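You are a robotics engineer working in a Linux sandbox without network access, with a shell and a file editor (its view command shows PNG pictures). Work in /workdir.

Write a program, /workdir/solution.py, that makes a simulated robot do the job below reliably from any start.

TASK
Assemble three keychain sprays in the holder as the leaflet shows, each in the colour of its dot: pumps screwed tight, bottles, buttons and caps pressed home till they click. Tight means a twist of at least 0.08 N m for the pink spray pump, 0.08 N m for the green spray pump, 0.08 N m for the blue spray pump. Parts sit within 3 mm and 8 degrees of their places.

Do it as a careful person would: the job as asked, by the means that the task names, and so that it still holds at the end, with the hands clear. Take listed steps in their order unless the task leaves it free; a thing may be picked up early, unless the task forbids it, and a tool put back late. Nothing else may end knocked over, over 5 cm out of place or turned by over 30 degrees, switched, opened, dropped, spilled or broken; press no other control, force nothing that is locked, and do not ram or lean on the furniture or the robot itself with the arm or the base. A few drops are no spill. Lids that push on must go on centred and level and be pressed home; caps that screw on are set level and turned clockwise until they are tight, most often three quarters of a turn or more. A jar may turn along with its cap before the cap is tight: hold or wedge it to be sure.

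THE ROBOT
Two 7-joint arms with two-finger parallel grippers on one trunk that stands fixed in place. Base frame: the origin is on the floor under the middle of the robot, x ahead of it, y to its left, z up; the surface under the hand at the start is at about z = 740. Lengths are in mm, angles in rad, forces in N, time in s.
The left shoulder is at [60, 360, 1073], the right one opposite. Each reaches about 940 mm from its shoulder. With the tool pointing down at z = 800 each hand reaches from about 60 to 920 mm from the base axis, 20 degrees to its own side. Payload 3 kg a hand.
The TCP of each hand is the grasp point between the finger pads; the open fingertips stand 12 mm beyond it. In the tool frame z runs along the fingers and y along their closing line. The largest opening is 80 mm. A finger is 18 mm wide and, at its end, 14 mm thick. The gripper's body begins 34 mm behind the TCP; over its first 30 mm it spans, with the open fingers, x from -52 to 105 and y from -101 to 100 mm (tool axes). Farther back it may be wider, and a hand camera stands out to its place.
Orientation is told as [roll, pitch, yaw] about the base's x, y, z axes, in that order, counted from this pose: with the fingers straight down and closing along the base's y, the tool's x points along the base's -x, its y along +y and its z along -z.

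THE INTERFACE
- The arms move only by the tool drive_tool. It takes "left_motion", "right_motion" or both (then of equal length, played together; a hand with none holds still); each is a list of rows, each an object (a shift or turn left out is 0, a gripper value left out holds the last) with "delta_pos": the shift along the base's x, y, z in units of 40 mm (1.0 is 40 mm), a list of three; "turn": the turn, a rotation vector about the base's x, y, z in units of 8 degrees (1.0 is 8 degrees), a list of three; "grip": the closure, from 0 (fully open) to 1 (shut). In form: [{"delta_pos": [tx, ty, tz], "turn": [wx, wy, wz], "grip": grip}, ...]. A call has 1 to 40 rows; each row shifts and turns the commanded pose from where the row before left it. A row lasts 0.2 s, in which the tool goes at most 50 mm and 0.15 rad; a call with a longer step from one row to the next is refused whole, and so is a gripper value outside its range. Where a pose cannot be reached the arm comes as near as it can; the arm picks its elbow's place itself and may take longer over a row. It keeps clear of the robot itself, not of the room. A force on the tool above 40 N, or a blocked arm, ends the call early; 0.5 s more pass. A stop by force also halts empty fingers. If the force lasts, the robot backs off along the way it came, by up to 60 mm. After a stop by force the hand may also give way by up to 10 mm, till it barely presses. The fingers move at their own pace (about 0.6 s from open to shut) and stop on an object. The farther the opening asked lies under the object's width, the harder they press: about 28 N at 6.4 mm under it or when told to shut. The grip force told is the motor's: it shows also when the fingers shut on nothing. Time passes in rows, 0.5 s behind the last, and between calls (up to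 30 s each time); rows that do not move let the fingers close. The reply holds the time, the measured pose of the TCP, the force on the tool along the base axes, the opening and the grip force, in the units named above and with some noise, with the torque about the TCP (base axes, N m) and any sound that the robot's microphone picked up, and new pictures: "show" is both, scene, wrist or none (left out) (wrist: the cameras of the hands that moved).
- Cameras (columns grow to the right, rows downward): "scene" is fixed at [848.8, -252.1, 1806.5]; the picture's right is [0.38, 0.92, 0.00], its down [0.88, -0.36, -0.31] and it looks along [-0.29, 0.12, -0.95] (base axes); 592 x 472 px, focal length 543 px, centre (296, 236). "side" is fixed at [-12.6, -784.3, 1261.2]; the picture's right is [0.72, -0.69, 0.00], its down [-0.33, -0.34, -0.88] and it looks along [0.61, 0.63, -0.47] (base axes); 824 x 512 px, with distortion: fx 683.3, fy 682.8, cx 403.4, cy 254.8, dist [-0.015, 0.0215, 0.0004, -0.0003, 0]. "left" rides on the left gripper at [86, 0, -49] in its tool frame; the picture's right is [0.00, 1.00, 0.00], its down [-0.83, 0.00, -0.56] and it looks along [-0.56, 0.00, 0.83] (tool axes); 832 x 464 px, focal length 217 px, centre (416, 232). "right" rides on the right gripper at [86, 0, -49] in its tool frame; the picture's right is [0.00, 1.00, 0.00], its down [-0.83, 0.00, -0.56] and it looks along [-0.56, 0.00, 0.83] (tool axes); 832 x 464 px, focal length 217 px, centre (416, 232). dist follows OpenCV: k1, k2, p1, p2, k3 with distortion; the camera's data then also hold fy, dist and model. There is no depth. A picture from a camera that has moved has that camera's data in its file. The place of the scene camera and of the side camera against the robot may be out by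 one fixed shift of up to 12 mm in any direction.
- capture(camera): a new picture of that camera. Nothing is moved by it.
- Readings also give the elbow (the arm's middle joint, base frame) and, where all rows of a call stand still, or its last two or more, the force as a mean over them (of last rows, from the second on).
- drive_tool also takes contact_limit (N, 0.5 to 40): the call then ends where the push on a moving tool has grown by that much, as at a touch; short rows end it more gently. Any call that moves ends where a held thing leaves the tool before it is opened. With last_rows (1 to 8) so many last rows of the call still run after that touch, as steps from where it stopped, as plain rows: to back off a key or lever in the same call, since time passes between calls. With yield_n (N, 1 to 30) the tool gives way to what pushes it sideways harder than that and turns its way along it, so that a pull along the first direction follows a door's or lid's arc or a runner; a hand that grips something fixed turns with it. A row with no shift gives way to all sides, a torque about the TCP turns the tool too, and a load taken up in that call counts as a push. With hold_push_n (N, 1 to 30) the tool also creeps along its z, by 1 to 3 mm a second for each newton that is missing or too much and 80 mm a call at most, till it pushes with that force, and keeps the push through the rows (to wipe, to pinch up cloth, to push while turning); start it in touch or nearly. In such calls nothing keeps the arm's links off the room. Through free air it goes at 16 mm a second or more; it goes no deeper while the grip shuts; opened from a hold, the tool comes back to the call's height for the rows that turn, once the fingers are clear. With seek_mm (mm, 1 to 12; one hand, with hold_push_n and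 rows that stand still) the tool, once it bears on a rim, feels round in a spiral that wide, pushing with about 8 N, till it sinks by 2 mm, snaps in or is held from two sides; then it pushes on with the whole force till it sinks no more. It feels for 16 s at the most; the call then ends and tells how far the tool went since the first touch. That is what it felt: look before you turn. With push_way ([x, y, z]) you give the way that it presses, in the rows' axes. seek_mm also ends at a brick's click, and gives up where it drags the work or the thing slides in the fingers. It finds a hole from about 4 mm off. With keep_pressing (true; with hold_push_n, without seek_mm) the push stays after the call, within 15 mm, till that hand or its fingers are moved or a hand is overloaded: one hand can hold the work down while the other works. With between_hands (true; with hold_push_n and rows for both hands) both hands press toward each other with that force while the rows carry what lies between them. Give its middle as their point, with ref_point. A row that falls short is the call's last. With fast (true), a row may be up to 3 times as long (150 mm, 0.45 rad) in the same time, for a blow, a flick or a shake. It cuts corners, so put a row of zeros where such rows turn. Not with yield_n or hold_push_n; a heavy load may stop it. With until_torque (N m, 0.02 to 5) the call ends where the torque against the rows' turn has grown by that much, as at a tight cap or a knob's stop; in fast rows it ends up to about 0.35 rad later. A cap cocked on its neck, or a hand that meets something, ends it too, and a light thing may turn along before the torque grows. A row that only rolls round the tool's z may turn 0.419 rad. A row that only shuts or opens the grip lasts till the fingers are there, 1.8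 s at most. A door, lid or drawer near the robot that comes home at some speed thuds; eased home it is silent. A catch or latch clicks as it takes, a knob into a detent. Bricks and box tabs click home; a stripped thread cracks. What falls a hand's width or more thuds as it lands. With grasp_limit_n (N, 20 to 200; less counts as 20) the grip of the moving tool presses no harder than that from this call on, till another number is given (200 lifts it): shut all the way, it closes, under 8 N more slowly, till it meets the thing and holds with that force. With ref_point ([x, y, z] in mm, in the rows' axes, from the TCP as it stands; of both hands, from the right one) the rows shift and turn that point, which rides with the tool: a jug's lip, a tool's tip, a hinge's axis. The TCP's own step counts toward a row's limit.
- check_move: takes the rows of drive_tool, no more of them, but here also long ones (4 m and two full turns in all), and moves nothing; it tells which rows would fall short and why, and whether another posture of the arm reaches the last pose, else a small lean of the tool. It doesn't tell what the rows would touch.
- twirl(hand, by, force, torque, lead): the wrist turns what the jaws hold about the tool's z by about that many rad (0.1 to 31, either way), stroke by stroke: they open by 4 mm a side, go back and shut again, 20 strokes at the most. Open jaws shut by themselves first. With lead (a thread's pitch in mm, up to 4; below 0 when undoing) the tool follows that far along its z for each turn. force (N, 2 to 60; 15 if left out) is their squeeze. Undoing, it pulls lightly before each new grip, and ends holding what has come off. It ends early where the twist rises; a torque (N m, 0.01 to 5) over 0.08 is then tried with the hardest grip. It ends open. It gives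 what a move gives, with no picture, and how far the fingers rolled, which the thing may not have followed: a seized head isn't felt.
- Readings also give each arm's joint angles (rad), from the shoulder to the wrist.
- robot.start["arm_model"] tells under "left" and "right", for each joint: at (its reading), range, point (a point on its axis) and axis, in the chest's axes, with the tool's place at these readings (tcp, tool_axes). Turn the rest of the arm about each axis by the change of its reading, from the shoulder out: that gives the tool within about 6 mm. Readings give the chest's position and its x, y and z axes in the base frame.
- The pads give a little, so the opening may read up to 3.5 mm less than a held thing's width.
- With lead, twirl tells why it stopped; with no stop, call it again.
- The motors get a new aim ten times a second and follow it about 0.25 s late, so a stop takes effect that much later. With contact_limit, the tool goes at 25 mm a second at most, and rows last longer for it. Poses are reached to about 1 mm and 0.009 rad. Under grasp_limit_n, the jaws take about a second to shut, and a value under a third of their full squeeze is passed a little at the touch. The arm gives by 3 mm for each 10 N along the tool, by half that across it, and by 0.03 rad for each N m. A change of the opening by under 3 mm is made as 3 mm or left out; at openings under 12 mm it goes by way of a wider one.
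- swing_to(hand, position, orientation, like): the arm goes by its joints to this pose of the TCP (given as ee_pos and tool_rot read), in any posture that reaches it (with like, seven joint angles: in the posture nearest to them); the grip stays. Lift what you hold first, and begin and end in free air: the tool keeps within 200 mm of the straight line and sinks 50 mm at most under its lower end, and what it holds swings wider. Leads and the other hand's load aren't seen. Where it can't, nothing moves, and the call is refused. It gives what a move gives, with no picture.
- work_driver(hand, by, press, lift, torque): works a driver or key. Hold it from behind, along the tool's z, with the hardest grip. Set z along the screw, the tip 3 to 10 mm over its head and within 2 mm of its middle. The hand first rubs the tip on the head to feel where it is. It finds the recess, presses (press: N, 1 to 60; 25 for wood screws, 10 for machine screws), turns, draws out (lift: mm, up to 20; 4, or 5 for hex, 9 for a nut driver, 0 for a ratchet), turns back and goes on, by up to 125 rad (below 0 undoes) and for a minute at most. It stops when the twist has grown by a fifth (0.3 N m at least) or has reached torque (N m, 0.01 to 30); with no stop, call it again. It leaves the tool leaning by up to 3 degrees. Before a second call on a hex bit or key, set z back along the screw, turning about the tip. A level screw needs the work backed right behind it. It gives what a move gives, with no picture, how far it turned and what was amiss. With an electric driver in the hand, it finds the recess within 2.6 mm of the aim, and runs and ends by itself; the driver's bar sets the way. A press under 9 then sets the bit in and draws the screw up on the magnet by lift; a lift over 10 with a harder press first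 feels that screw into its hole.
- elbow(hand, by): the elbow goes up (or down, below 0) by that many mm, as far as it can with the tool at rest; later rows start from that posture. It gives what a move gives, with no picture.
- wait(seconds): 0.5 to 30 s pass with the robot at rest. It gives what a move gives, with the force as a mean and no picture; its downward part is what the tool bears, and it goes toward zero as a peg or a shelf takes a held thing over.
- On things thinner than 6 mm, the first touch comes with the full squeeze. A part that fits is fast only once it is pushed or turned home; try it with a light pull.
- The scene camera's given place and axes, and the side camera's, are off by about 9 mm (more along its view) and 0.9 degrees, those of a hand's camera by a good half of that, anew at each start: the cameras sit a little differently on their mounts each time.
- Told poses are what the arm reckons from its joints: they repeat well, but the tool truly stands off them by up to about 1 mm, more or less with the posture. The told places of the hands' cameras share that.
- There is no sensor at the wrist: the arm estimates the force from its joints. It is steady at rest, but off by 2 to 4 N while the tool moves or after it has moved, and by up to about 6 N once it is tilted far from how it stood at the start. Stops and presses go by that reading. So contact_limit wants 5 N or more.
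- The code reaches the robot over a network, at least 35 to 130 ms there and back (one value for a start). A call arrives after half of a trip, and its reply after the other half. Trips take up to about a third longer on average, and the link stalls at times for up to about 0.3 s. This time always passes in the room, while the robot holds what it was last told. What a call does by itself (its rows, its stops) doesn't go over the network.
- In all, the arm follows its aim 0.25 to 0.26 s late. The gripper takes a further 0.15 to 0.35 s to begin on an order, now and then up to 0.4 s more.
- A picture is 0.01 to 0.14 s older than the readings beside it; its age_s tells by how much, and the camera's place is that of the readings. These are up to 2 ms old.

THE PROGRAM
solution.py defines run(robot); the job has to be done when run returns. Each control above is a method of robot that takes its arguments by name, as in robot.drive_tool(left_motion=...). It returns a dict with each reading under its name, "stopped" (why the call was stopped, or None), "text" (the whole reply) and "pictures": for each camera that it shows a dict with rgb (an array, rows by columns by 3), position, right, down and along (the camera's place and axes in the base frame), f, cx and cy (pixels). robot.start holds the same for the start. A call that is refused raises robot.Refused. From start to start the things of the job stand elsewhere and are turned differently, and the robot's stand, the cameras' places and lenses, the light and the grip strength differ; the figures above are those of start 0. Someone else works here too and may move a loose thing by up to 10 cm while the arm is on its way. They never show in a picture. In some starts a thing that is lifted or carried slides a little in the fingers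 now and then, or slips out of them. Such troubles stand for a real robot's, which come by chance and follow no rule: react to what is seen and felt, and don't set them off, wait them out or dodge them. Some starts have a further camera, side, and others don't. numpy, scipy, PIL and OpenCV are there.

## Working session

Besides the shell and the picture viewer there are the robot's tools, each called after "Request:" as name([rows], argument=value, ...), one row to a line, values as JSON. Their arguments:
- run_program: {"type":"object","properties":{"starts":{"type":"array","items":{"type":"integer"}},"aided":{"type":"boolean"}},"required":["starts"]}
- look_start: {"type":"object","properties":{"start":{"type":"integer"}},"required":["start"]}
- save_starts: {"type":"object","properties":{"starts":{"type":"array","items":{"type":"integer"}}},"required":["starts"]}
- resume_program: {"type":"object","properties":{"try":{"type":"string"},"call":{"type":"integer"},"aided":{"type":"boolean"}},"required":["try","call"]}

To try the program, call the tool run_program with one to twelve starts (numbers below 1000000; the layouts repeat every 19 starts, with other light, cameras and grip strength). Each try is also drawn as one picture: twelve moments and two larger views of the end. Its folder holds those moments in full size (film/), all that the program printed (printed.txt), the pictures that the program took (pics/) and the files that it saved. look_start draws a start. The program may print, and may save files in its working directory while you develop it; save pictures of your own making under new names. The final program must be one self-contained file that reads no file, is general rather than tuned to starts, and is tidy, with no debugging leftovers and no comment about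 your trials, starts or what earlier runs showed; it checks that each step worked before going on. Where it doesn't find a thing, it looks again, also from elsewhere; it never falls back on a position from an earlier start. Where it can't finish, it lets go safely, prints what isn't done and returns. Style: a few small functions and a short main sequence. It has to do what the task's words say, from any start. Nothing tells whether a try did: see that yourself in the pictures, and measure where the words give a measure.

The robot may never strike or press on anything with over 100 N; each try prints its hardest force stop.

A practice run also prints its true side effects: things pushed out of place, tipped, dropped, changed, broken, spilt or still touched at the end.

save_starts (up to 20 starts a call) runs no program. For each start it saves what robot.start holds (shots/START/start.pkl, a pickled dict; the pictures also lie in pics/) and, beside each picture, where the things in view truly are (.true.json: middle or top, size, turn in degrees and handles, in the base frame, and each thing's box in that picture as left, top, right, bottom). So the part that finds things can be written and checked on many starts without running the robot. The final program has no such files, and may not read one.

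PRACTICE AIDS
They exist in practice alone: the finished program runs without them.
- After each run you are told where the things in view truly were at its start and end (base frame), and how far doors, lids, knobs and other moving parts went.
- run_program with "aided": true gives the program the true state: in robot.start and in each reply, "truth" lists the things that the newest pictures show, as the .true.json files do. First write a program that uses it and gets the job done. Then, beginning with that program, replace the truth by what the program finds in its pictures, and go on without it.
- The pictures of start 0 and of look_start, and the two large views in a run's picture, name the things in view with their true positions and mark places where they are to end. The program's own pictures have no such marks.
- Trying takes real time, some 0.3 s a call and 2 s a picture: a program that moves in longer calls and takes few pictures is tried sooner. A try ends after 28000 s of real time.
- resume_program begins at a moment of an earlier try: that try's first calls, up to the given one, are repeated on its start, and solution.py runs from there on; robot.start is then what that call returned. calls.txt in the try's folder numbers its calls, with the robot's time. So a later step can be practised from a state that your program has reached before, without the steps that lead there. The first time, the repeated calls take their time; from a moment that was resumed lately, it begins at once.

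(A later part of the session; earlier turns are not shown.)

View /workdir/runs/031_start411/film.png

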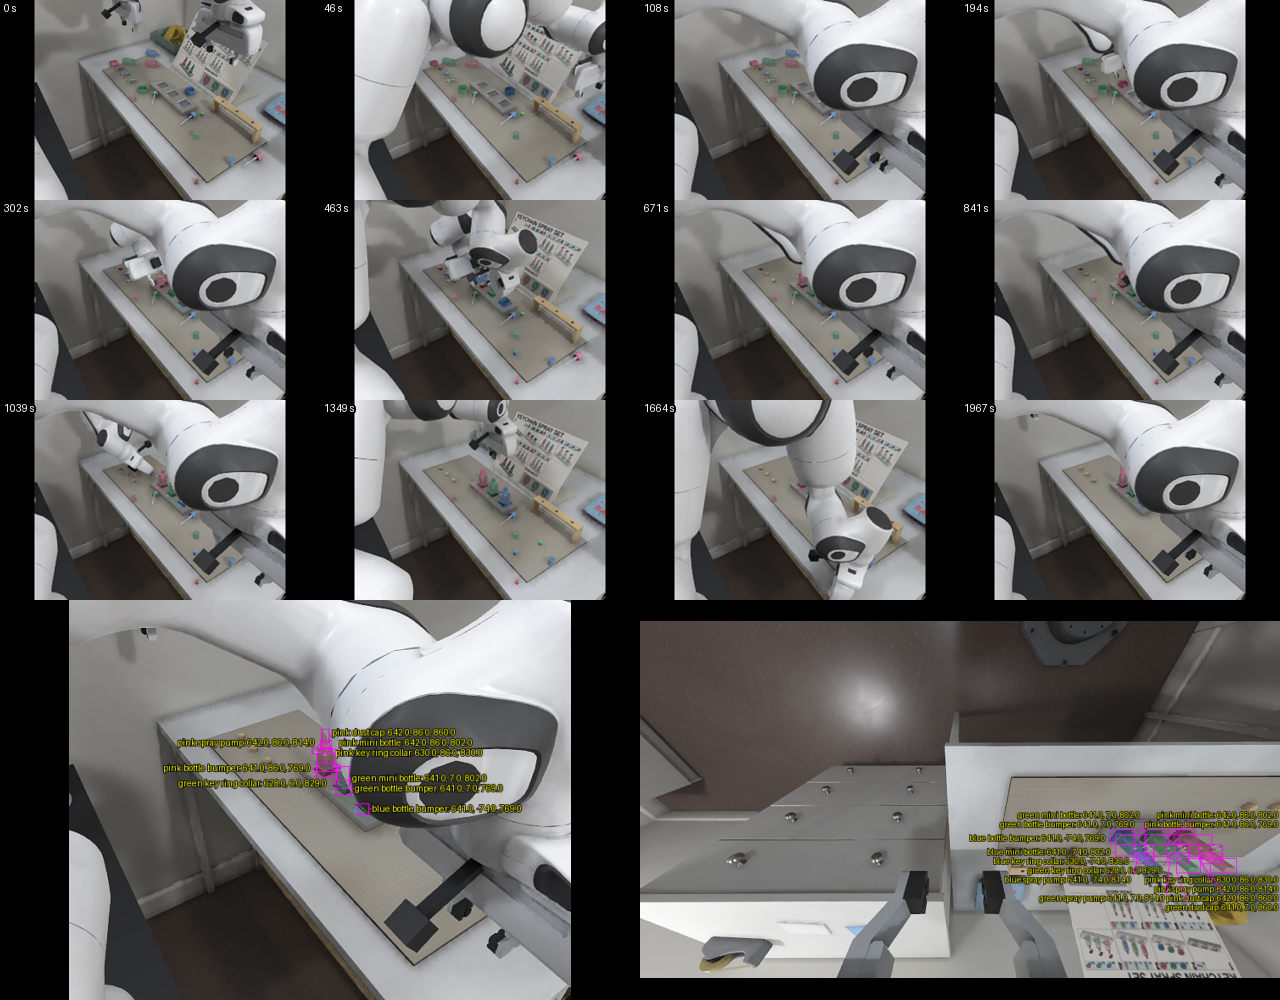

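```bash
cd /workdir; rm -rf src_031; cp -r src src_031; cat src/*.py > solution.py; python -m py_compile solution.py && echo ok; python lint.py; grep -n -i -E "open\(|pickle|truth|debug|start [0-9]|trial|practice" solution.py; grep -n "print(" solution.py; cat src/a_geom.py | head -60; grep -n "#" solution.py | grep -v -- "-----" | cut -c1-160
```

```text
ok
long calibrate 25
long loose_options 33
unused run 1779
1788 lines; 0 over 120
1702:        print(f'Not done: the {part} was not seen to point at its dot')
1769:        print(f'Trouble: {trouble}')
1788:    print('Not done:', ', '.join(str(part) for part in bench.parts if not part.fitted))
"""Assemble three keychain sprays in their holder.

The hand cameras find the holder and the parts. Each part is picked with a grasp that is
checked against a model of the bench, turned upright (by way of the other hand if it lies),
and fitted by touch. Lengths are in mm, angles in degrees unless a name says otherwise.
"""
from collections import namedtuple
from contextlib import suppress
from copy import copy
from dataclasses import dataclass
from functools import cache
from itertools import chain, islice, pairwise, permutations, product
from operator import itemgetter

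import cv2
import numpy as np
from scipy import ndimage
from scipy.optimize import least_squares
from scipy.spatial.transform import Rotation

# ------------------------------------------------------------------ geometry

Solid = namedtuple('Solid', 'pose half radius')     # a box with its four upright edges rounded
inv, norm, first = np.linalg.inv, np.linalg.norm, itemgetter(0)


def pose(place=(0, 0, 0), turn=(0, 0, 0)):
    """A 4 x 4 pose from a place and a rotation vector, or many from many."""
    T = np.tile(np.eye(4), np.broadcast(place, turn).shape[:-1] + (1, 1))
    T[..., :3, :3], T[..., :3, 3] = Rotation.from_rotvec(np.radians(turn)).as_matrix(), place
    return T


def shift(x=0, y=0, z=0):
    return pose(np.stack(np.broadcast_arrays(x, y, z), -1))


def spin(x=0, y=0, z=0):
    return pose(turn=np.stack(np.broadcast_arrays(x, y, z), -1))


def apply(T, points):
    return np.asarray(points) @ T[..., :3, :3].swapaxes(-1, -2) + (T[:3, 3] if T.ndim == 2 else T[:, None, :3, 3])


def turn_between(A, B):
    """The rotation vector, in base axes, that turns pose A as pose B is turned."""
    return np.degrees(Rotation.from_matrix(B[:3, :3] @ A[:3, :3].T).as_rotvec())


def angle(a, b):
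    return np.degrees(np.arccos(np.clip(np.dot(a, b) / norm(a) / norm(b), -1, 1)))


def heading(way):
    return np.degrees(np.arctan2(way[1], way[0]))


def box(x, y, z, radius=0):
    spans = np.array([x, y, z], float)
23:Solid = namedtuple('Solid', 'pose half radius')     # a box with its four upright edges rounded
136:TUBE = 3.3      # the width of a pump's tube
138:# The furniture, counted from the middle of the holder's top.
146:CLUTTER = [box((236, 480), (304, 520), (-27, 45), 15), box((255, 460), (320, 510), (45, 100), 40),    # a bin
147:           box((228, 420), (-460, -276), (-27, 15)),                                                # shirts
148:           box((45, 700), (-1300, -550), (-800, 135))]                                              # a cabinet
161:    shapes: list        # its coloured pieces, as they show in pictures
162:    seat: float         # its height over the holder when it is fitted
163:    rim: float          # from this high over its seat it has landed on a rim
164:    tips: float         # how far down its z the fingertips reach when they fit it
165:    split: float = 0    # how far up its z the fingers reach that pass it to the other hand
166:    mouth: tuple = ()   # a cup's open end: its place along z, and the radii of its hole and of its lip
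167:    blur: float = 0.5   # how softly its colour ends at its outline
168:    squeeze: float = 200    # the hardest grip that it gets (N)
169:    pushes: tuple = ()      # the forces with which it is pressed, in turn, till it clicks (N)
199:        *moved(pose((88.5, 0, -64), (0, -34, 0)), [box((-12.5, 12.5), (-13, 13), (-13.5, 13.5))]),   # the camera
200:        *moved(pose((54, 0, -83), (0, -21, 0)), [box((-28, 28), (-7, 7), (-6, 6))]),                 # and its stalk
204:DOWN = spin(y=180)                                  # the tool points down, its camera toward the robot
220:# For each colour: its way in the plane of log(red/green), log(blue/green), and how far out it begins.
222:# For each colour: weights of red, green and blue that give nothing on the mat and the table.
372:SWING = np.array([0.9] * 6 + [1.7])     # the most that each joint turns in one swing (rad)
441:        self.bias = np.eye(4)       # from this arm's reckoning to the bench as both arms know it
443:        self.fix = np.eye(4)        # where the camera truly sits, against its told pose
444:        self.white = None           # the camera's colour cast
445:        self.part = None            # the part in the hand,
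446:        self.hold = None            # the tool's pose in that part's frame,
447:        self.held_width = 0         # and the opening with which it was taken
616:        self.fast = False       # it has clicked, or has been screwed tight
618:        self.chances = 2        # to move it out of a tight corner before its turn
849:        self.origin = None      # where the holder was found,
850:        self.holder = None      # and where it is now
999:# The use is to 'fit' the part, to 'pass' it to the other hand, or only to 'move' it to where it can be taken better.
1000:# reach is the open tool's pose in the part's frame, and hold the same once the fingers have shut.
1003:WRIST, ARM_LENGTH = (0, 0, -207), 795       # in the tool's frame, and how far from the shoulder it can get
1263:            uneven = np.ptp(np.quantile(light[1:], (0.1, 0.9))) / 0.065     # a cap is too clear to be dark inside
1377:        held.pose = by_tab(held, views, 55)     # the tab cannot get past the fingers
1549:TORQUE = 0.14       # N m, well over what counts as tight
1551:TUBE_ENTERS = 30    # a pump that stops higher over its seat has not got its tube into the bottle
1732:    elif part.kind is PUMP:     # the screwing may have turned the collar
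```

Request:
run_program(starts=[209,210,211,212,213,214,215,216,217,218,219,220])

```text
start 209: the program ran to its end; ended at 1433 s after 828 calls; force stops 0; side effects: none; picture: runs/032_start209/film.png
truly, at the start (base frame, mm): pink bottle bumper middle [554.0, 93.0, 759.0], turned -150.0 degrees; pink key ring collar middle [543.0, 301.0, 762.0], turned -180.0 degrees; green bottle bumper middle [605.0, 328.0, 759.0], turned -78.0 degrees; green key ring collar middle [543.0, 161.0, 762.0], turned -180.0 degrees; blue bottle bumper middle [608.0, 238.0, 759.0], turned -13.0 degrees; blue key ring collar middle [543.0, 231.0, 762.0], turned -180.0 degrees; pink mini bottle middle [465.0, 3.0, 764.0], turned -180.0 degrees; pink spray pump middle [557.0, -564.0, 751.0], turned -139.0 degrees; pink spray button middle [559.0, -159.0, 754.0], turned -73.0 degrees; pink dust cap middle [636.0, -436.0, 760.0], turned 125.0 degrees; green mini bottle middle [735.0, 175.0, 765.0], turned -11.0 degrees; green spray pump middle [758.0, -6.0, 760.0], turned -66.0 degrees; green spray button middle [716.0, -452.0, 746.0], turned 178.0 degrees; green dust cap middle [484.0, -381.0, 760.0], turned 144.0 degrees; blue mini bottle middle [682.0, 221.0, 765.0], turned 57.0 degrees; blue spray pump middle [778.0, -345.0, 760.0], turned -47.0 degrees
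truly, at the end (base frame, mm): pink bottle bumper middle [641.0, 36.0, 769.0], turned -90.0 degrees; pink key ring collar middle [628.0, 36.0, 829.0], turned -180.0 degrees; green bottle bumper middle [642.0, -44.0, 769.0], turned -90.0 degrees; green key ring collar middle [629.0, -43.0, 830.0], turned 178.0 degrees; blue bottle bumper middle [641.0, -124.0, 769.0], turned 0.0 degrees; blue key ring collar middle [630.0, -125.0, 830.0], turned -179.0 degrees; pink mini bottle middle [641.0, 36.0, 802.0], turned -90.0 degrees; pink spray pump middle [641.0, 36.0, 815.0], turned -139.0 degrees; pink spray button middle [641.0, 36.0, 861.0], turned -90.0 degrees; pink dust cap middle [641.0, 36.0, 860.0], turned 125.0 degrees; green mini bottle middle [642.0, -44.0, 802.0], turned 180.0 degrees; green spray pump middle [642.0, -44.0, 814.0], turned 143.0 degrees; green spray button middle [642.0, -44.0, 861.0], turned -90.0 degrees; green dust cap middle [642.0, -44.0, 860.0], turned 144.0 degrees; blue mini bottle middle [641.0, -124.0, 802.0], turned 180.0 degrees; blue spray pump middle [641.0, -124.0, 814.0], turned -133.0 degrees

start 210: the program ran to its end; ended at 1300 s after 753 calls; force stops 0; side effects: none; picture: runs/032_start210/film.png
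truly, at the start (base frame, mm): pink bottle bumper middle [699.0, 248.0, 759.0], turned 5.0 degrees; pink key ring collar middle [493.0, 301.0, 762.0], turned 180.0 degrees; green bottle bumper middle [611.0, 170.0, 759.0], turned 74.0 degrees; green key ring collar middle [493.0, 161.0, 762.0], turned -180.0 degrees; blue bottle bumper middle [497.0, -107.0, 759.0], turned -64.0 degrees; blue key ring collar middle [493.0, 231.0, 762.0], turned -180.0 degrees; pink mini bottle middle [595.0, 342.0, 765.0], turned 82.0 degrees; pink spray pump middle [433.0, -252.0, 760.0], turned 147.0 degrees; pink spray button middle [652.0, -146.0, 754.0], turned -46.0 degrees; pink dust cap middle [606.0, -257.0, 760.0], turned 151.0 degrees; green mini bottle middle [454.0, 385.0, 757.0], turned 86.0 degrees; green spray pump middle [684.0, -3.0, 760.0], turned 19.0 degrees; green spray button middle [447.0, -430.0, 754.0], turned -158.0 degrees; green dust cap middle [514.0, 15.0, 760.0], turned 93.0 degrees; blue mini bottle middle [529.0, 352.0, 765.0], turned 102.0 degrees; blue spray pump middle [528.0, -264.0, 760.0], turned 26.0 degrees
truly, at the end (base frame, mm): pink bottle bumper middle [591.0, 37.0, 769.0], turned 1.0 degrees; pink key ring collar middle [580.0, 36.0, 830.0], turned -179.0 degrees; green bottle bumper middle [591.0, -44.0, 769.0], turned 90.0 degrees; green key ring collar middle [580.0, -45.0, 830.0], turned -177.0 degrees; blue bottle bumper middle [591.0, -124.0, 769.0], turned -89.0 degrees; blue key ring collar middle [578.0, -124.0, 829.0], turned -179.0 degrees; pink mini bottle middle [591.0, 37.0, 802.0], turned 91.0 degrees; pink spray pump middle [591.0, 37.0, 814.0], turned -90.0 degrees; pink spray button middle [591.0, 37.0, 861.0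], turned -88.0 degrees; pink dust cap middle [591.0, 37.0, 860.0], turned 151.0 degrees; green mini bottle middle [591.0, -44.0, 802.0], turned -90.0 degrees; green spray pump middle [591.0, -44.0, 814.0], turned -83.0 degrees; green spray button middle [591.0, -44.0, 861.0], turned -91.0 degrees; green dust cap middle [591.0, -44.0, 860.0], turned -177.0 degrees; blue mini bottle middle [591.0, -124.0, 802.0], turned -179.0 degrees; blue spray pump middle [591.0, -124.0, 814.0], turned -90.0 degrees

start 211: the program ran to its end; ended at 1453 s after 858 calls; force stops 0; side effects: none; picture: runs/032_start211/film.png
truly, at the start (base frame, mm): pink bottle bumper middle [667.0, 210.0, 759.0], turned -160.0 degrees; pink key ring collar middle [543.0, 301.0, 762.0], turned 180.0 degrees; green bottle bumper middle [628.0, 370.0, 756.0], turned 85.0 degrees; green key ring collar middle [543.0, 161.0, 762.0], turned -180.0 degrees; blue bottle bumper middle [468.0, 42.0, 757.0], turned -170.0 degrees; blue key ring collar middle [543.0, 231.0, 762.0], turned 180.0 degrees; pink mini bottle middle [725.0, -63.0, 765.0], turned -176.0 degrees; pink spray pump middle [664.0, -508.0, 751.0], turned 125.0 degrees; pink spray button middle [775.0, -402.0, 746.0], turned -128.0 degrees; pink dust cap middle [656.0, -280.0, 760.0], turned -43.0 degrees; green mini bottle middle [618.0, 300.0, 765.0], turned -173.0 degrees; green spray pump middle [739.0, -451.0, 752.0], turned 164.0 degrees; green spray button middle [668.0, -218.0, 754.0], turned 13.0 degrees; green dust cap middle [531.0, -455.0, 752.0], turned -161.0 degrees; blue mini bottle middle [745.0, 172.0, 765.0], turned 167.0 degrees; blue spray pump middle [498.0, -175.0, 760.0], turned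 -56.0 degrees
truly, at the end (base frame, mm): pink bottle bumper middle [641.0, 36.0, 769.0], turned -89.0 degrees; pink key ring collar middle [629.0, 36.0, 830.0], turned -179.0 degrees; green bottle bumper middle [641.0, -44.0, 769.0], turned 90.0 degrees; green key ring collar middle [628.0, -44.0, 829.0], turned -180.0 degrees; blue bottle bumper middle [641.0, -124.0, 769.0], turned 180.0 degrees; blue key ring collar middle [629.0, -124.0, 830.0], turned 180.0 degrees; pink mini bottle middle [641.0, 36.0, 802.0], turned -89.0 degrees; pink spray pump middle [641.0, 36.0, 814.0], turned 91.0 degrees; pink spray button middle [641.0, 36.0, 861.0], turned -93.0 degrees; pink dust cap middle [641.0, 36.0, 860.0], turned -44.0 degrees; green mini bottle middle [641.0, -44.0, 802.0], turned -180.0 degrees; green spray pump middle [641.0, -44.0, 814.0], turned -88.0 degrees; green spray button middle [641.0, -44.0, 861.0], turned -91.0 degrees; green dust cap middle [641.0, -44.0, 860.0], turned -161.0 degrees; blue mini bottle middle [641.0, -124.0, 802.0], turned 180.0 degrees; blue spray pump middle [641.0, -124.0, 814.0], turned -90.0 degrees

start 212: the program ran to its end; ended at 1420 s after 793 calls; force stops 0; side effects: none; picture: runs/032_start212/film.png
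truly, at the start (base frame, mm): pink bottle bumper middle [489.0, 89.0, 759.0], turned 56.0 degrees; pink key ring collar middle [493.0, 401.0, 762.0], turned 180.0 degrees; green bottle bumper middle [616.0, 413.0, 759.0], turned -76.0 degrees; green key ring collar middle [493.0, 261.0, 762.0], turned -180.0 degrees; blue bottle bumper middle [713.0, 391.0, 759.0], turned -139.0 degrees; blue key ring collar middle [493.0, 331.0, 762.0], turned 180.0 degrees; pink mini bottle middle [706.0, 208.0, 765.0], turned -90.0 degrees; pink spray pump middle [468.0, -100.0, 760.0], turned 40.0 degrees; pink spray button middle [522.0, -246.0, 754.0], turned 99.0 degrees; pink dust cap middle [526.0, -122.0, 760.0], turned 78.0 degrees; green mini bottle middle [438.0, 264.0, 765.0], turned -73.0 degrees; green spray pump middle [701.0, 58.0, 760.0], turned 110.0 degrees; green spray button middle [570.0, -102.0, 754.0], turned -165.0 degrees; green dust cap middle [432.0, 74.0, 760.0], turned -27.0 degrees; blue mini bottle middle [646.0, 257.0, 765.0], turned 102.0 degrees; blue spray pump middle [605.0, -354.0, 752.0], turned 115.0 degrees
truly, at the end (base frame, mm): pink bottle bumper middle [591.0, 136.0, 769.0], turned 90.0 degrees; pink key ring collar middle [580.0, 137.0, 830.0], turned -180.0 degrees; green bottle bumper middle [591.0, 56.0, 769.0], turned -90.0 degrees; green key ring collar middle [579.0, 55.0, 830.0], turned 179.0 degrees; blue bottle bumper middle [591.0, -24.0, 769.0], turned -89.0 degrees; blue key ring collar middle [579.0, -24.0, 830.0], turned 179.0 degrees; pink mini bottle middle [591.0, 136.0, 802.0], turned 90.0 degrees; pink spray pump middle [591.0, 136.0, 814.0], turned -77.0 degrees; pink spray button middle [591.0, 136.0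, 861.0], turned -89.0 degrees; pink dust cap middle [591.0, 136.0, 860.0], turned 77.0 degrees; green mini bottle middle [591.0, 56.0, 802.0], turned -180.0 degrees; green spray pump middle [591.0, 56.0, 814.0], turned 178.0 degrees; green spray button middle [591.0, 56.0, 861.0], turned -90.0 degrees; green dust cap middle [591.0, 56.0, 860.0], turned -28.0 degrees; blue mini bottle middle [591.0, -24.0, 802.0], turned -179.0 degrees; blue spray pump middle [591.0, -24.0, 814.0], turned -71.0 degrees
Trouble: the blue bumper is not where it was

start 213: the program ran to its end; ended at 1681 s after 988 calls; force stops 0; side effects: none; picture: runs/032_start213/film.png
truly, at the start (base frame, mm): pink bottle bumper middle [464.0, 511.0, 758.0], turned -178.0 degrees; pink key ring collar middle [443.0, 451.0, 762.0], turned 180.0 degrees; green bottle bumper middle [630.0, 373.0, 759.0], turned -89.0 degrees; green key ring collar middle [443.0, 311.0, 762.0], turned -180.0 degrees; blue bottle bumper middle [640.0, 293.0, 759.0], turned -100.0 degrees; blue key ring collar middle [443.0, 381.0, 762.0], turned 180.0 degrees; pink mini bottle middle [358.0, 404.0, 761.0], turned -180.0 degrees; pink spray pump middle [634.0, -297.0, 760.0], turned 74.0 degrees; pink spray button middle [376.0, 31.0, 754.0], turned -47.0 degrees; pink dust cap middle [468.0, -321.0, 751.0], turned -10.0 degrees; green mini bottle middle [403.0, 497.0, 765.0], turned -39.0 degrees; green spray pump middle [428.0, -127.0, 760.0], turned 154.0 degrees; green spray button middle [639.0, -31.0, 754.0], turned 52.0 degrees; green dust cap middle [528.0, -129.0, 760.0], turned -40.0 degrees; blue mini bottle middle [617.0, 220.0, 765.0], turned -116.0 degrees; blue spray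 pump middle [465.0, -2.0, 764.0], turned 161.0 degrees
truly, at the end (base frame, mm): pink bottle bumper middle [531.0, 185.0, 769.0], turned -180.0 degrees; pink key ring collar middle [520.0, 186.0, 830.0], turned 178.0 degrees; green bottle bumper middle [533.0, 105.0, 769.0], turned -89.0 degrees; green key ring collar middle [520.0, 105.0, 829.0], turned -178.0 degrees; blue bottle bumper middle [535.0, 24.0, 769.0], turned -89.0 degrees; blue key ring collar middle [521.0, 23.0, 829.0], turned -179.0 degrees; pink mini bottle middle [531.0, 185.0, 802.0], turned 90.0 degrees; pink spray pump middle [531.0, 185.0, 814.0], turned -94.0 degrees; pink spray button middle [531.0, 185.0, 861.0], turned -90.0 degrees; pink dust cap middle [531.0, 185.0, 860.0], turned -132.0 degrees; green mini bottle middle [533.0, 105.0, 802.0], turned -179.0 degrees; green spray pump middle [533.0, 105.0, 814.0], turned -91.0 degrees; green dust cap middle [533.0, 105.0, 860.0], turned -41.0 degrees; blue mini bottle middle [535.0, 24.0, 802.0], turned -179.0 degrees; blue spray pump middle [535.0, 24.0, 814.0], turned 74.0 degrees; blue spray button middle [534.0, 24.0, 861.0], turned -89.0 degrees
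Trouble: the blue cap slipped out of the hand

start 214: the program ran to its end; ended at 1208 s after 707 calls; force stops 0; side effects: none; picture: runs/032_start214/film.png
truly, at the start (base frame, mm): pink bottle bumper middle [628.0, 72.0, 759.0], turned 20.0 degrees; pink key ring collar middle [443.0, 351.0, 762.0], turned 180.0 degrees; green bottle bumper middle [423.0, 79.0, 759.0], turned 52.0 degrees; green key ring collar middle [443.0, 211.0, 762.0], turned -180.0 degrees; blue bottle bumper middle [614.0, -42.0, 759.0], turned -107.0 degrees; blue key ring collar middle [443.0, 281.0, 762.0], turned 180.0 degrees; pink mini bottle middle [409.0, 144.0, 765.0], turned -65.0 degrees; pink spray pump middle [496.0, -277.0, 758.0], turned 0.0 degrees; pink spray button middle [447.0, -71.0, 754.0], turned -26.0 degrees; pink dust cap middle [449.0, -137.0, 760.0], turned 41.0 degrees; green mini bottle middle [639.0, 158.0, 765.0], turned 11.0 degrees; green spray pump middle [567.0, -173.0, 760.0], turned -88.0 degrees; green spray button middle [448.0, -281.0, 754.0], turned -137.0 degrees; green dust cap middle [498.0, -175.0, 760.0], turned -179.0 degrees; blue mini bottle middle [504.0, 194.0, 765.0], turned -164.0 degrees; blue spray pump middle [399.0, -78.0, 760.0], turned -144.0 degrees
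truly, at the end (base frame, mm): pink bottle bumper middle [542.0, 86.0, 769.0], turned 90.0 degrees; pink key ring collar middle [530.0, 85.0, 830.0], turned -179.0 degrees; green bottle bumper middle [541.0, 6.0, 769.0], turned 90.0 degrees; green key ring collar middle [530.0, 7.0, 830.0], turned 180.0 degrees; blue bottle bumper middle [541.0, -74.0, 769.0], turned 180.0 degrees; blue key ring collar middle [528.0, -74.0, 829.0], turned -180.0 degrees; pink mini bottle middle [542.0, 86.0, 802.0], turned 90.0 degrees; pink spray pump middle [542.0, 86.0, 814.0], turned -138.0 degrees; pink spray button middle [542.0, 86.0, 861.0], turned -89.0 degrees; pink dust cap middle [542.0, 86.0, 860.0], turned 41.0 degrees; green mini bottle middle [541.0, 6.0, 802.0], turned -180.0 degrees; green spray pump middle [541.0, 6.0, 814.0], turned -90.0 degrees; green spray button middle [541.0, 6.0, 861.0], turned -89.0 degrees; green dust cap middle [541.0, 6.0, 860.0], turned -179.0 degrees; blue mini bottle middle [541.0, -74.0, 802.0], turned -180.0 degrees; blue spray pump middle [541.0, -74.0, 814.0], turned -89.0 degrees

start 215: the program ran to its end; ended at 1314 s after 749 calls; force stops 0; side effects: none; picture: runs/032_start215/film.png
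truly, at the start (base frame, mm): pink bottle bumper middle [556.0, -6.0, 759.0], turned 37.0 degrees; pink key ring collar middle [543.0, 301.0, 762.0], turned -180.0 degrees; green bottle bumper middle [640.0, 197.0, 759.0], turned -64.0 degrees; green key ring collar middle [543.0, 161.0, 762.0], turned -180.0 degrees; blue bottle bumper middle [710.0, 49.0, 759.0], turned 171.0 degrees; blue key ring collar middle [543.0, 231.0, 762.0], turned -180.0 degrees; pink mini bottle middle [664.0, 310.0, 765.0], turned -29.0 degrees; pink spray pump middle [473.0, -258.0, 751.0], turned -154.0 degrees; pink spray button middle [754.0, -147.0, 754.0], turned 137.0 degrees; pink dust cap middle [482.0, 53.0, 760.0], turned 77.0 degrees; green mini bottle middle [745.0, -24.0, 765.0], turned -176.0 degrees; green spray pump middle [664.0, -216.0, 760.0], turned -167.0 degrees; green spray button middle [496.0, -122.0, 754.0], turned -62.0 degrees; green dust cap middle [559.0, -206.0, 760.0], turned 72.0 degrees; blue mini bottle middle [736.0, 330.0, 765.0], turned 64.0 degrees; blue spray pump middle [508.0, -408.0, 760.0], turned 32.0 degrees
truly, at the end (base frame, mm): pink bottle bumper middle [642.0, 36.0, 769.0], turned -1.0 degrees; pink key ring collar middle [629.0, 36.0, 829.0], turned 180.0 degrees; green bottle bumper middle [642.0, -43.0, 769.0], turned 0.0 degrees; green key ring collar middle [629.0, -43.0, 829.0], turned -179.0 degrees; blue bottle bumper middle [641.0, -123.0, 769.0], turned -179.0 degrees; blue key ring collar middle [629.0, -124.0, 830.0], turned -179.0 degrees; pink mini bottle middle [642.0, 36.0, 802.0], turned 89.0 degrees; pink spray pump middle [642.0, 36.0, 814.0], turned -143.0 degrees; pink spray button middle [642.0, 36.0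, 861.0], turned -89.0 degrees; pink dust cap middle [642.0, 36.0, 860.0], turned 77.0 degrees; green mini bottle middle [642.0, -43.0, 802.0], turned 180.0 degrees; green spray pump middle [642.0, -43.0, 814.0], turned -92.0 degrees; green spray button middle [642.0, -43.0, 861.0], turned -89.0 degrees; green dust cap middle [642.0, -43.0, 860.0], turned 72.0 degrees; blue mini bottle middle [641.0, -123.0, 802.0], turned -179.0 degrees; blue spray pump middle [641.0, -123.0, 814.0], turned -91.0 degrees

start 216: the program ran to its end; ended at 1438 s after 827 calls; force stops 0; side effects: none; picture: runs/032_start216/film.png
truly, at the start (base frame, mm): pink bottle bumper middle [505.0, 35.0, 759.0], turned -149.0 degrees; pink key ring collar middle [493.0, 301.0, 762.0], turned 180.0 degrees; green bottle bumper middle [674.0, 6.0, 759.0], turned 86.0 degrees; green key ring collar middle [493.0, 161.0, 762.0], turned -180.0 degrees; blue bottle bumper middle [439.0, 48.0, 759.0], turned -93.0 degrees; blue key ring collar middle [493.0, 231.0, 762.0], turned 180.0 degrees; pink mini bottle middle [513.0, 99.0, 765.0], turned 19.0 degrees; pink spray pump middle [636.0, -228.0, 760.0], turned 128.0 degrees; pink spray button middle [452.0, -2.0, 754.0], turned 48.0 degrees; pink dust cap middle [697.0, -191.0, 760.0], turned -12.0 degrees; green mini bottle middle [686.0, 95.0, 765.0], turned -13.0 degrees; green spray pump middle [500.0, -22.0, 760.0], turned 129.0 degrees; green spray button middle [476.0, -195.0, 754.0], turned -119.0 degrees; green dust cap middle [515.0, -381.0, 760.0], turned -80.0 degrees; blue mini bottle middle [561.0, 199.0, 765.0], turned -93.0 degrees; blue spray pump middle [677.0, -143.0, 760.0], turned 54.0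 degrees
truly, at the end (base frame, mm): pink bottle bumper middle [591.0, 36.0, 769.0], turned -179.0 degrees; pink key ring collar middle [579.0, 36.0, 830.0], turned -180.0 degrees; green bottle bumper middle [591.0, -44.0, 769.0], turned 90.0 degrees; green key ring collar middle [580.0, -43.0, 830.0], turned -180.0 degrees; blue bottle bumper middle [591.0, -124.0, 769.0], turned -90.0 degrees; blue key ring collar middle [578.0, -125.0, 829.0], turned 180.0 degrees; pink mini bottle middle [591.0, 36.0, 802.0], turned 91.0 degrees; pink spray pump middle [591.0, 36.0, 814.0], turned -90.0 degrees; pink spray button middle [591.0, 36.0, 861.0], turned -93.0 degrees; pink dust cap middle [591.0, 36.0, 860.0], turned -12.0 degrees; green mini bottle middle [592.0, -44.0, 802.0], turned -180.0 degrees; green spray pump middle [592.0, -44.0, 814.0], turned -86.0 degrees; green spray button middle [592.0, -44.0, 861.0], turned -89.0 degrees; green dust cap middle [592.0, -44.0, 860.0], turned -78.0 degrees; blue mini bottle middle [591.0, -124.0, 802.0], turned -180.0 degrees; blue spray pump middle [591.0, -124.0, 814.0], turned -86.0 degrees
Trouble: the holder is not where it was

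start 217: the program ran to its end; ended at 1498 s after 843 calls; force stops 0; side effects: none; picture: runs/032_start217/film.png
truly, at the start (base frame, mm): pink bottle bumper middle [727.0, 143.0, 759.0], turned 105.0 degrees; pink key ring collar middle [543.0, 301.0, 762.0], turned 180.0 degrees; green bottle bumper middle [689.0, 270.0, 759.0], turned -15.0 degrees; green key ring collar middle [543.0, 161.0, 762.0], turned -180.0 degrees; blue bottle bumper middle [739.0, -120.0, 759.0], turned 155.0 degrees; blue key ring collar middle [543.0, 231.0, 762.0], turned -180.0 degrees; pink mini bottle middle [478.0, 104.0, 765.0], turned 177.0 degrees; pink spray pump middle [630.0, -436.0, 760.0], turned -85.0 degrees; pink spray button middle [540.0, -195.0, 754.0], turned -9.0 degrees; pink dust cap middle [744.0, -172.0, 760.0], turned 5.0 degrees; green mini bottle middle [482.0, 323.0, 765.0], turned -164.0 degrees; green spray pump middle [549.0, -49.0, 760.0], turned 101.0 degrees; green spray button middle [554.0, -268.0, 754.0], turned 94.0 degrees; green dust cap middle [562.0, -401.0, 760.0], turned 30.0 degrees; blue mini bottle middle [804.0, 304.0, 757.0], turned -17.0 degrees; blue spray pump middle [459.0, -274.0, 751.0], turned -171.0 degrees
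truly, at the end (base frame, mm): pink bottle bumper middle [641.0, 36.0, 769.0], turned -180.0 degrees; pink key ring collar middle [628.0, 37.0, 829.0], turned -180.0 degrees; green bottle bumper middle [641.0, -44.0, 769.0], turned -90.0 degrees; green key ring collar middle [628.0, -43.0, 829.0], turned 179.0 degrees; blue bottle bumper middle [641.0, -124.0, 769.0], turned 180.0 degrees; blue key ring collar middle [630.0, -125.0, 830.0], turned 179.0 degrees; pink mini bottle middle [641.0, 36.0, 802.0], turned 91.0 degrees; pink spray pump middle [641.0, 36.0, 814.0], turned -79.0 degrees; pink spray button middle [641.0, 36.0, 861.0], turned -91.0 degrees; pink dust cap middle [641.0, 36.0, 860.0], turned 5.0 degrees; green mini bottle middle [641.0, -44.0, 802.0], turned 180.0 degrees; green spray pump middle [641.0, -44.0, 815.0], turned -142.0 degrees; green spray button middle [641.0, -44.0, 861.0], turned -87.0 degrees; green dust cap middle [641.0, -44.0, 860.0], turned 28.0 degrees; blue mini bottle middle [641.0, -124.0, 802.0], turned -90.0 degrees; blue spray pump middle [641.0, -124.0, 814.0], turned 31.0 degrees
Trouble: the pink bumper is not where it was

start 218: the program ran to its end; ended at 1323 s after 774 calls; force stops 0; side effects: none; picture: runs/032_start218/film.png
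truly, at the start (base frame, mm): pink bottle bumper middle [476.0, 415.0, 757.0], turned -174.0 degrees; pink key ring collar middle [493.0, 351.0, 762.0], turned -180.0 degrees; green bottle bumper middle [676.0, 267.0, 759.0], turned -84.0 degrees; green key ring collar middle [493.0, 211.0, 762.0], turned -180.0 degrees; blue bottle bumper middle [657.0, 184.0, 759.0], turned -37.0 degrees; blue key ring collar middle [493.0, 281.0, 762.0], turned -180.0 degrees; pink mini bottle middle [452.0, -31.0, 765.0], turned -137.0 degrees; pink spray pump middle [707.0, -102.0, 760.0], turned 75.0 degrees; pink spray button middle [651.0, -60.0, 754.0], turned 175.0 degrees; pink dust cap middle [443.0, -341.0, 760.0], turned -54.0 degrees; green mini bottle middle [666.0, 35.0, 765.0], turned 32.0 degrees; green spray pump middle [706.0, -34.0, 763.0], turned -172.0 degrees; green spray button middle [541.0, -366.0, 754.0], turned 175.0 degrees; green dust cap middle [662.0, -123.0, 760.0], turned -98.0 degrees; blue mini bottle middle [458.0, 99.0, 765.0], turned 51.0 degrees; blue spray pump middle [362.0, -149.0, 752.0], turned 23.0 degrees
truly, at the end (base frame, mm): pink bottle bumper middle [592.0, 87.0, 769.0], turned -179.0 degrees; pink key ring collar middle [579.0, 87.0, 830.0], turned 179.0 degrees; green bottle bumper middle [591.0, 6.0, 769.0], turned -89.0 degrees; green key ring collar middle [579.0, 6.0, 830.0], turned -180.0 degrees; blue bottle bumper middle [591.0, -73.0, 769.0], turned 1.0 degrees; blue key ring collar middle [578.0, -74.0, 829.0], turned -179.0 degrees; pink mini bottle middle [592.0, 87.0, 802.0], turned -89.0 degrees; pink spray pump middle [592.0, 87.0, 814.0], turned -86.0 degrees; pink spray button middle [592.0, 87.0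, 861.0], turned -89.0 degrees; pink dust cap middle [592.0, 87.0, 860.0], turned -54.0 degrees; green mini bottle middle [591.0, 6.0, 802.0], turned -179.0 degrees; green spray pump middle [591.0, 6.0, 814.0], turned -84.0 degrees; green spray button middle [591.0, 6.0, 861.0], turned -91.0 degrees; green dust cap middle [591.0, 6.0, 860.0], turned -98.0 degrees; blue mini bottle middle [591.0, -73.0, 802.0], turned -179.0 degrees; blue spray pump middle [591.0, -73.0, 814.0], turned 91.0 degrees

start 219: the program ran to its end; ended at 1585 s after 936 calls; force stops 0; side effects: none; picture: runs/032_start219/film.png
truly, at the start (base frame, mm): pink bottle bumper middle [568.0, 30.0, 759.0], turned 30.0 degrees; pink key ring collar middle [593.0, 351.0, 762.0], turned 180.0 degrees; green bottle bumper middle [713.0, 387.0, 759.0], turned 52.0 degrees; green key ring collar middle [593.0, 211.0, 762.0], turned -180.0 degrees; blue bottle bumper middle [706.0, 272.0, 759.0], turned 56.0 degrees; blue key ring collar middle [593.0, 281.0, 762.0], turned 180.0 degrees; pink mini bottle middle [782.0, 403.0, 765.0], turned 94.0 degrees; pink spray pump middle [517.0, -232.0, 751.0], turned 161.0 degrees; pink spray button middle [622.0, -107.0, 754.0], turned -89.0 degrees; pink dust cap middle [740.0, -168.0, 760.0], turned -108.0 degrees; green mini bottle middle [800.0, 3.0, 765.0], turned -93.0 degrees; green spray pump middle [598.0, -51.0, 760.0], turned 61.0 degrees; green spray button middle [605.0, -378.0, 754.0], turned 134.0 degrees; green dust cap middle [688.0, -356.0, 760.0], turned -159.0 degrees; blue mini bottle middle [548.0, 162.0, 765.0], turned 171.0 degrees; blue spray pump middle [772.0, -102.0, 760.0], turned -66.0 degrees
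truly, at the end (base frame, mm): pink bottle bumper middle [691.0, 86.0, 769.0], turned 89.0 degrees; pink key ring collar middle [679.0, 85.0, 830.0], turned -179.0 degrees; green bottle bumper middle [691.0, 6.0, 769.0], turned 1.0 degrees; green key ring collar middle [678.0, 5.0, 829.0], turned -179.0 degrees; blue bottle bumper middle [691.0, -74.0, 769.0], turned 90.0 degrees; blue key ring collar middle [679.0, -75.0, 830.0], turned -176.0 degrees; pink mini bottle middle [691.0, 86.0, 802.0], turned 89.0 degrees; pink spray pump middle [691.0, 86.0, 814.0], turned -32.0 degrees; pink spray button middle [691.0, 86.0, 861.0], turned -92.0 degrees; pink dust cap middle [691.0, 86.0, 860.0], turned -47.0 degrees; green mini bottle middle [691.0, 6.0, 802.0], turned -179.0 degrees; green spray pump middle [691.0, 6.0, 814.0], turned -72.0 degrees; green spray button middle [691.0, 6.0, 861.0], turned -90.0 degrees; green dust cap middle [691.0, 6.0, 860.0], turned -160.0 degrees; blue mini bottle middle [691.0, -74.0, 802.0], turned -179.0 degrees; blue spray pump middle [691.0, -74.0, 814.0], turned -90.0 degrees
Trouble: the pink cap is not where it was
Trouble: the blue collar slipped out of the hand

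start 220: the program ran to its end; ended at 1428 s after 853 calls; force stops 0; side effects: none; picture: runs/032_start220/film.png
truly, at the start (base frame, mm): pink bottle bumper middle [771.0, 453.0, 759.0], turned -17.0 degrees; pink key ring collar middle [593.0, 401.0, 762.0], turned 180.0 degrees; green bottle bumper middle [567.0, 137.0, 759.0], turned -7.0 degrees; green key ring collar middle [593.0, 261.0, 762.0], turned -180.0 degrees; blue bottle bumper middle [811.0, 352.0, 759.0], turned -63.0 degrees; blue key ring collar middle [593.0, 331.0, 762.0], turned -180.0 degrees; pink mini bottle middle [526.0, 242.0, 765.0], turned 179.0 degrees; pink spray pump middle [485.0, -307.0, 751.0], turned -161.0 degrees; pink spray button middle [626.0, 33.0, 754.0], turned -36.0 degrees; pink dust cap middle [595.0, 67.0, 760.0], turned 8.0 degrees; green mini bottle middle [746.0, 271.0, 765.0], turned -157.0 degrees; green spray pump middle [714.0, -402.0, 751.0], turned -138.0 degrees; green spray button middle [813.0, -117.0, 754.0], turned -57.0 degrees; green dust cap middle [557.0, -133.0, 760.0], turned -117.0 degrees; blue mini bottle middle [773.0, 90.0, 765.0], turned 144.0 degrees; blue spray pump middle [636.0, -163.0, 760.0], turned 152.0 degrees
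truly, at the end (base frame, mm): pink bottle bumper middle [692.0, 136.0, 769.0], turned 0.0 degrees; pink key ring collar middle [680.0, 136.0, 830.0], turned 179.0 degrees; green bottle bumper middle [691.0, 56.0, 769.0], turned 1.0 degrees; green key ring collar middle [678.0, 56.0, 829.0], turned -179.0 degrees; blue bottle bumper middle [691.0, -24.0, 769.0], turned -90.0 degrees; blue key ring collar middle [678.0, -23.0, 829.0], turned -180.0 degrees; pink mini bottle middle [692.0, 136.0, 802.0], turned 90.0 degrees; pink spray pump middle [692.0, 136.0, 814.0], turned 33.0 degrees; pink spray button middle [692.0, 136.0, 861.0], turned -90.0 degrees; pink dust cap middle [692.0, 136.0, 860.0], turned 7.0 degrees; green mini bottle middle [691.0, 56.0, 802.0], turned -179.0 degrees; green spray pump middle [691.0, 56.0, 814.0], turned 150.0 degrees; green spray button middle [691.0, 56.0, 861.0], turned -89.0 degrees; green dust cap middle [691.0, 56.0, 860.0], turned -117.0 degrees; blue mini bottle middle [691.0, -24.0, 802.0], turned 180.0 degrees; blue spray pump middle [691.0, -24.0, 814.0], turned -73.0 degrees
```

```bash
cd /workdir; export OMP_NUM_THREADS=1 OPENBLAS_NUM_THREADS=1; cat t67.py t68.py; A="209:641,-124 210:591,-124 211:641,-124 212:591,-24 213:535,24 214:541,-74 215:641,-123 216:591,-124 217:641,-124 218:591,-73 219:691,-74 220:691,-24"; python t67.py 032 $A; cp /tmp/v.png /tmp/caps.png; python t68.py 032 $A; cp /tmp/v.png /tmp/buttons.png
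```

```text
import sys,glob,json,os,re
import numpy as np, cv2
# blue stack crops from the last hand pictures of plain runs; argv: RUN start:x,y ...
run=sys.argv[1]
ims=[]
for a in sys.argv[2:]:
    s,xy=a.split(':'); x,y=map(float,xy.split(','))
    d=f'runs/{run}_start{s}/pics'
    fs=sorted(glob.glob(d+'/*_left.json')+glob.glob(d+'/*_right.json'),key=lambda f:int(os.path.basename(f).split('_')[0]))
    best=None
    for f in fs[::-1][:14]:
        j=json.load(open(f))
        p=np.array(j['position']); X=np.array([x,y,840.])-p
        q=np.array([X@j['right'],X@j['down'],X@j['along']])
        if q[2]>20 and np.linalg.norm(X)<175 and abs(q[0]/q[2])<0.2:
            best=(f,j,q);break
    f,j,q=best
    u,v=q[:2]/q[2]*j['f']+(j['cx'],j['cy'])
    im=cv2.imread(f[:-5]+'.png'); r=48
    c=cv2.getRectSubPix(im,(2*r,2*r),(float(u),float(v)))
    c=cv2.resize(c,None,fx=3.3,fy=3.3,interpolation=cv2.INTER_CUBIC)
    cv2.putText(c,s+' '+os.path.basename(f)[:-5]+'/'+os.path.basename(fs[-1])[:4],(3,14),0,.5,(0,255,255),1)
    ims.append(c)
while len(ims)%4: ims.append(np.zeros_like(ims[0]))
cv2.imwrite('/tmp/v.png',np.vstack([np.hstack(ims[i:i+4]) for i in range(0,len(ims),4)]))
import sys,glob,json,os,re
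import numpy as np, cv2
# last picture from the 'turn_to_dot' pose over the blue button; argv: RUN start:x,y ...
run=sys.argv[1]
ims=[]
for a in sys.argv[2:]:
    s,xy=a.split(':'); x,y=map(float,xy.split(','))
    d=f'runs/{run}_start{s}/pics'
    fs=sorted(glob.glob(d+'/*_left.json')+glob.glob(d+'/*_right.json'),key=lambda f:int(os.path.basename(f).split('_')[0]))
    best=None
    for f in fs[::-1]:
        j=json.load(open(f))
        p=np.array(j['position']); X=np.array([x,y,861.])-p
        q=np.array([X@j['right'],X@j['down'],X@j['along']])
        if abs(X[0]-86)<7 and abs(X[1])<10 and abs(X[2]+77)<6:
            best=(f,j,q);break
    f,j,q=best
    u,v=q[:2]/q[2]*j['f']+(j['cx'],j['cy'])
    im=cv2.imread(f[:-5]+'.png'); r=48
    c=cv2.getRectSubPix(im,(2*r,2*r),(float(u),float(v)-15))
    c=cv2.resize(c,None,fx=3.3,fy=3.3,interpolation=cv2.INTER_CUBIC)
    cv2.putText(c,s+' '+os.path.basename(f)[:-5]+'/'+os.path.basename(fs[-1])[:4],(3,14),0,.5,(0,255,255),1)
    ims.append(c)
while len(ims)%4: ims.append(np.zeros_like(ims[0]))
cv2.imwrite('/tmp/v.png',np.vstack([np.hstack(ims[i:i+4]) for i in range(0,len(ims),4)]))
```

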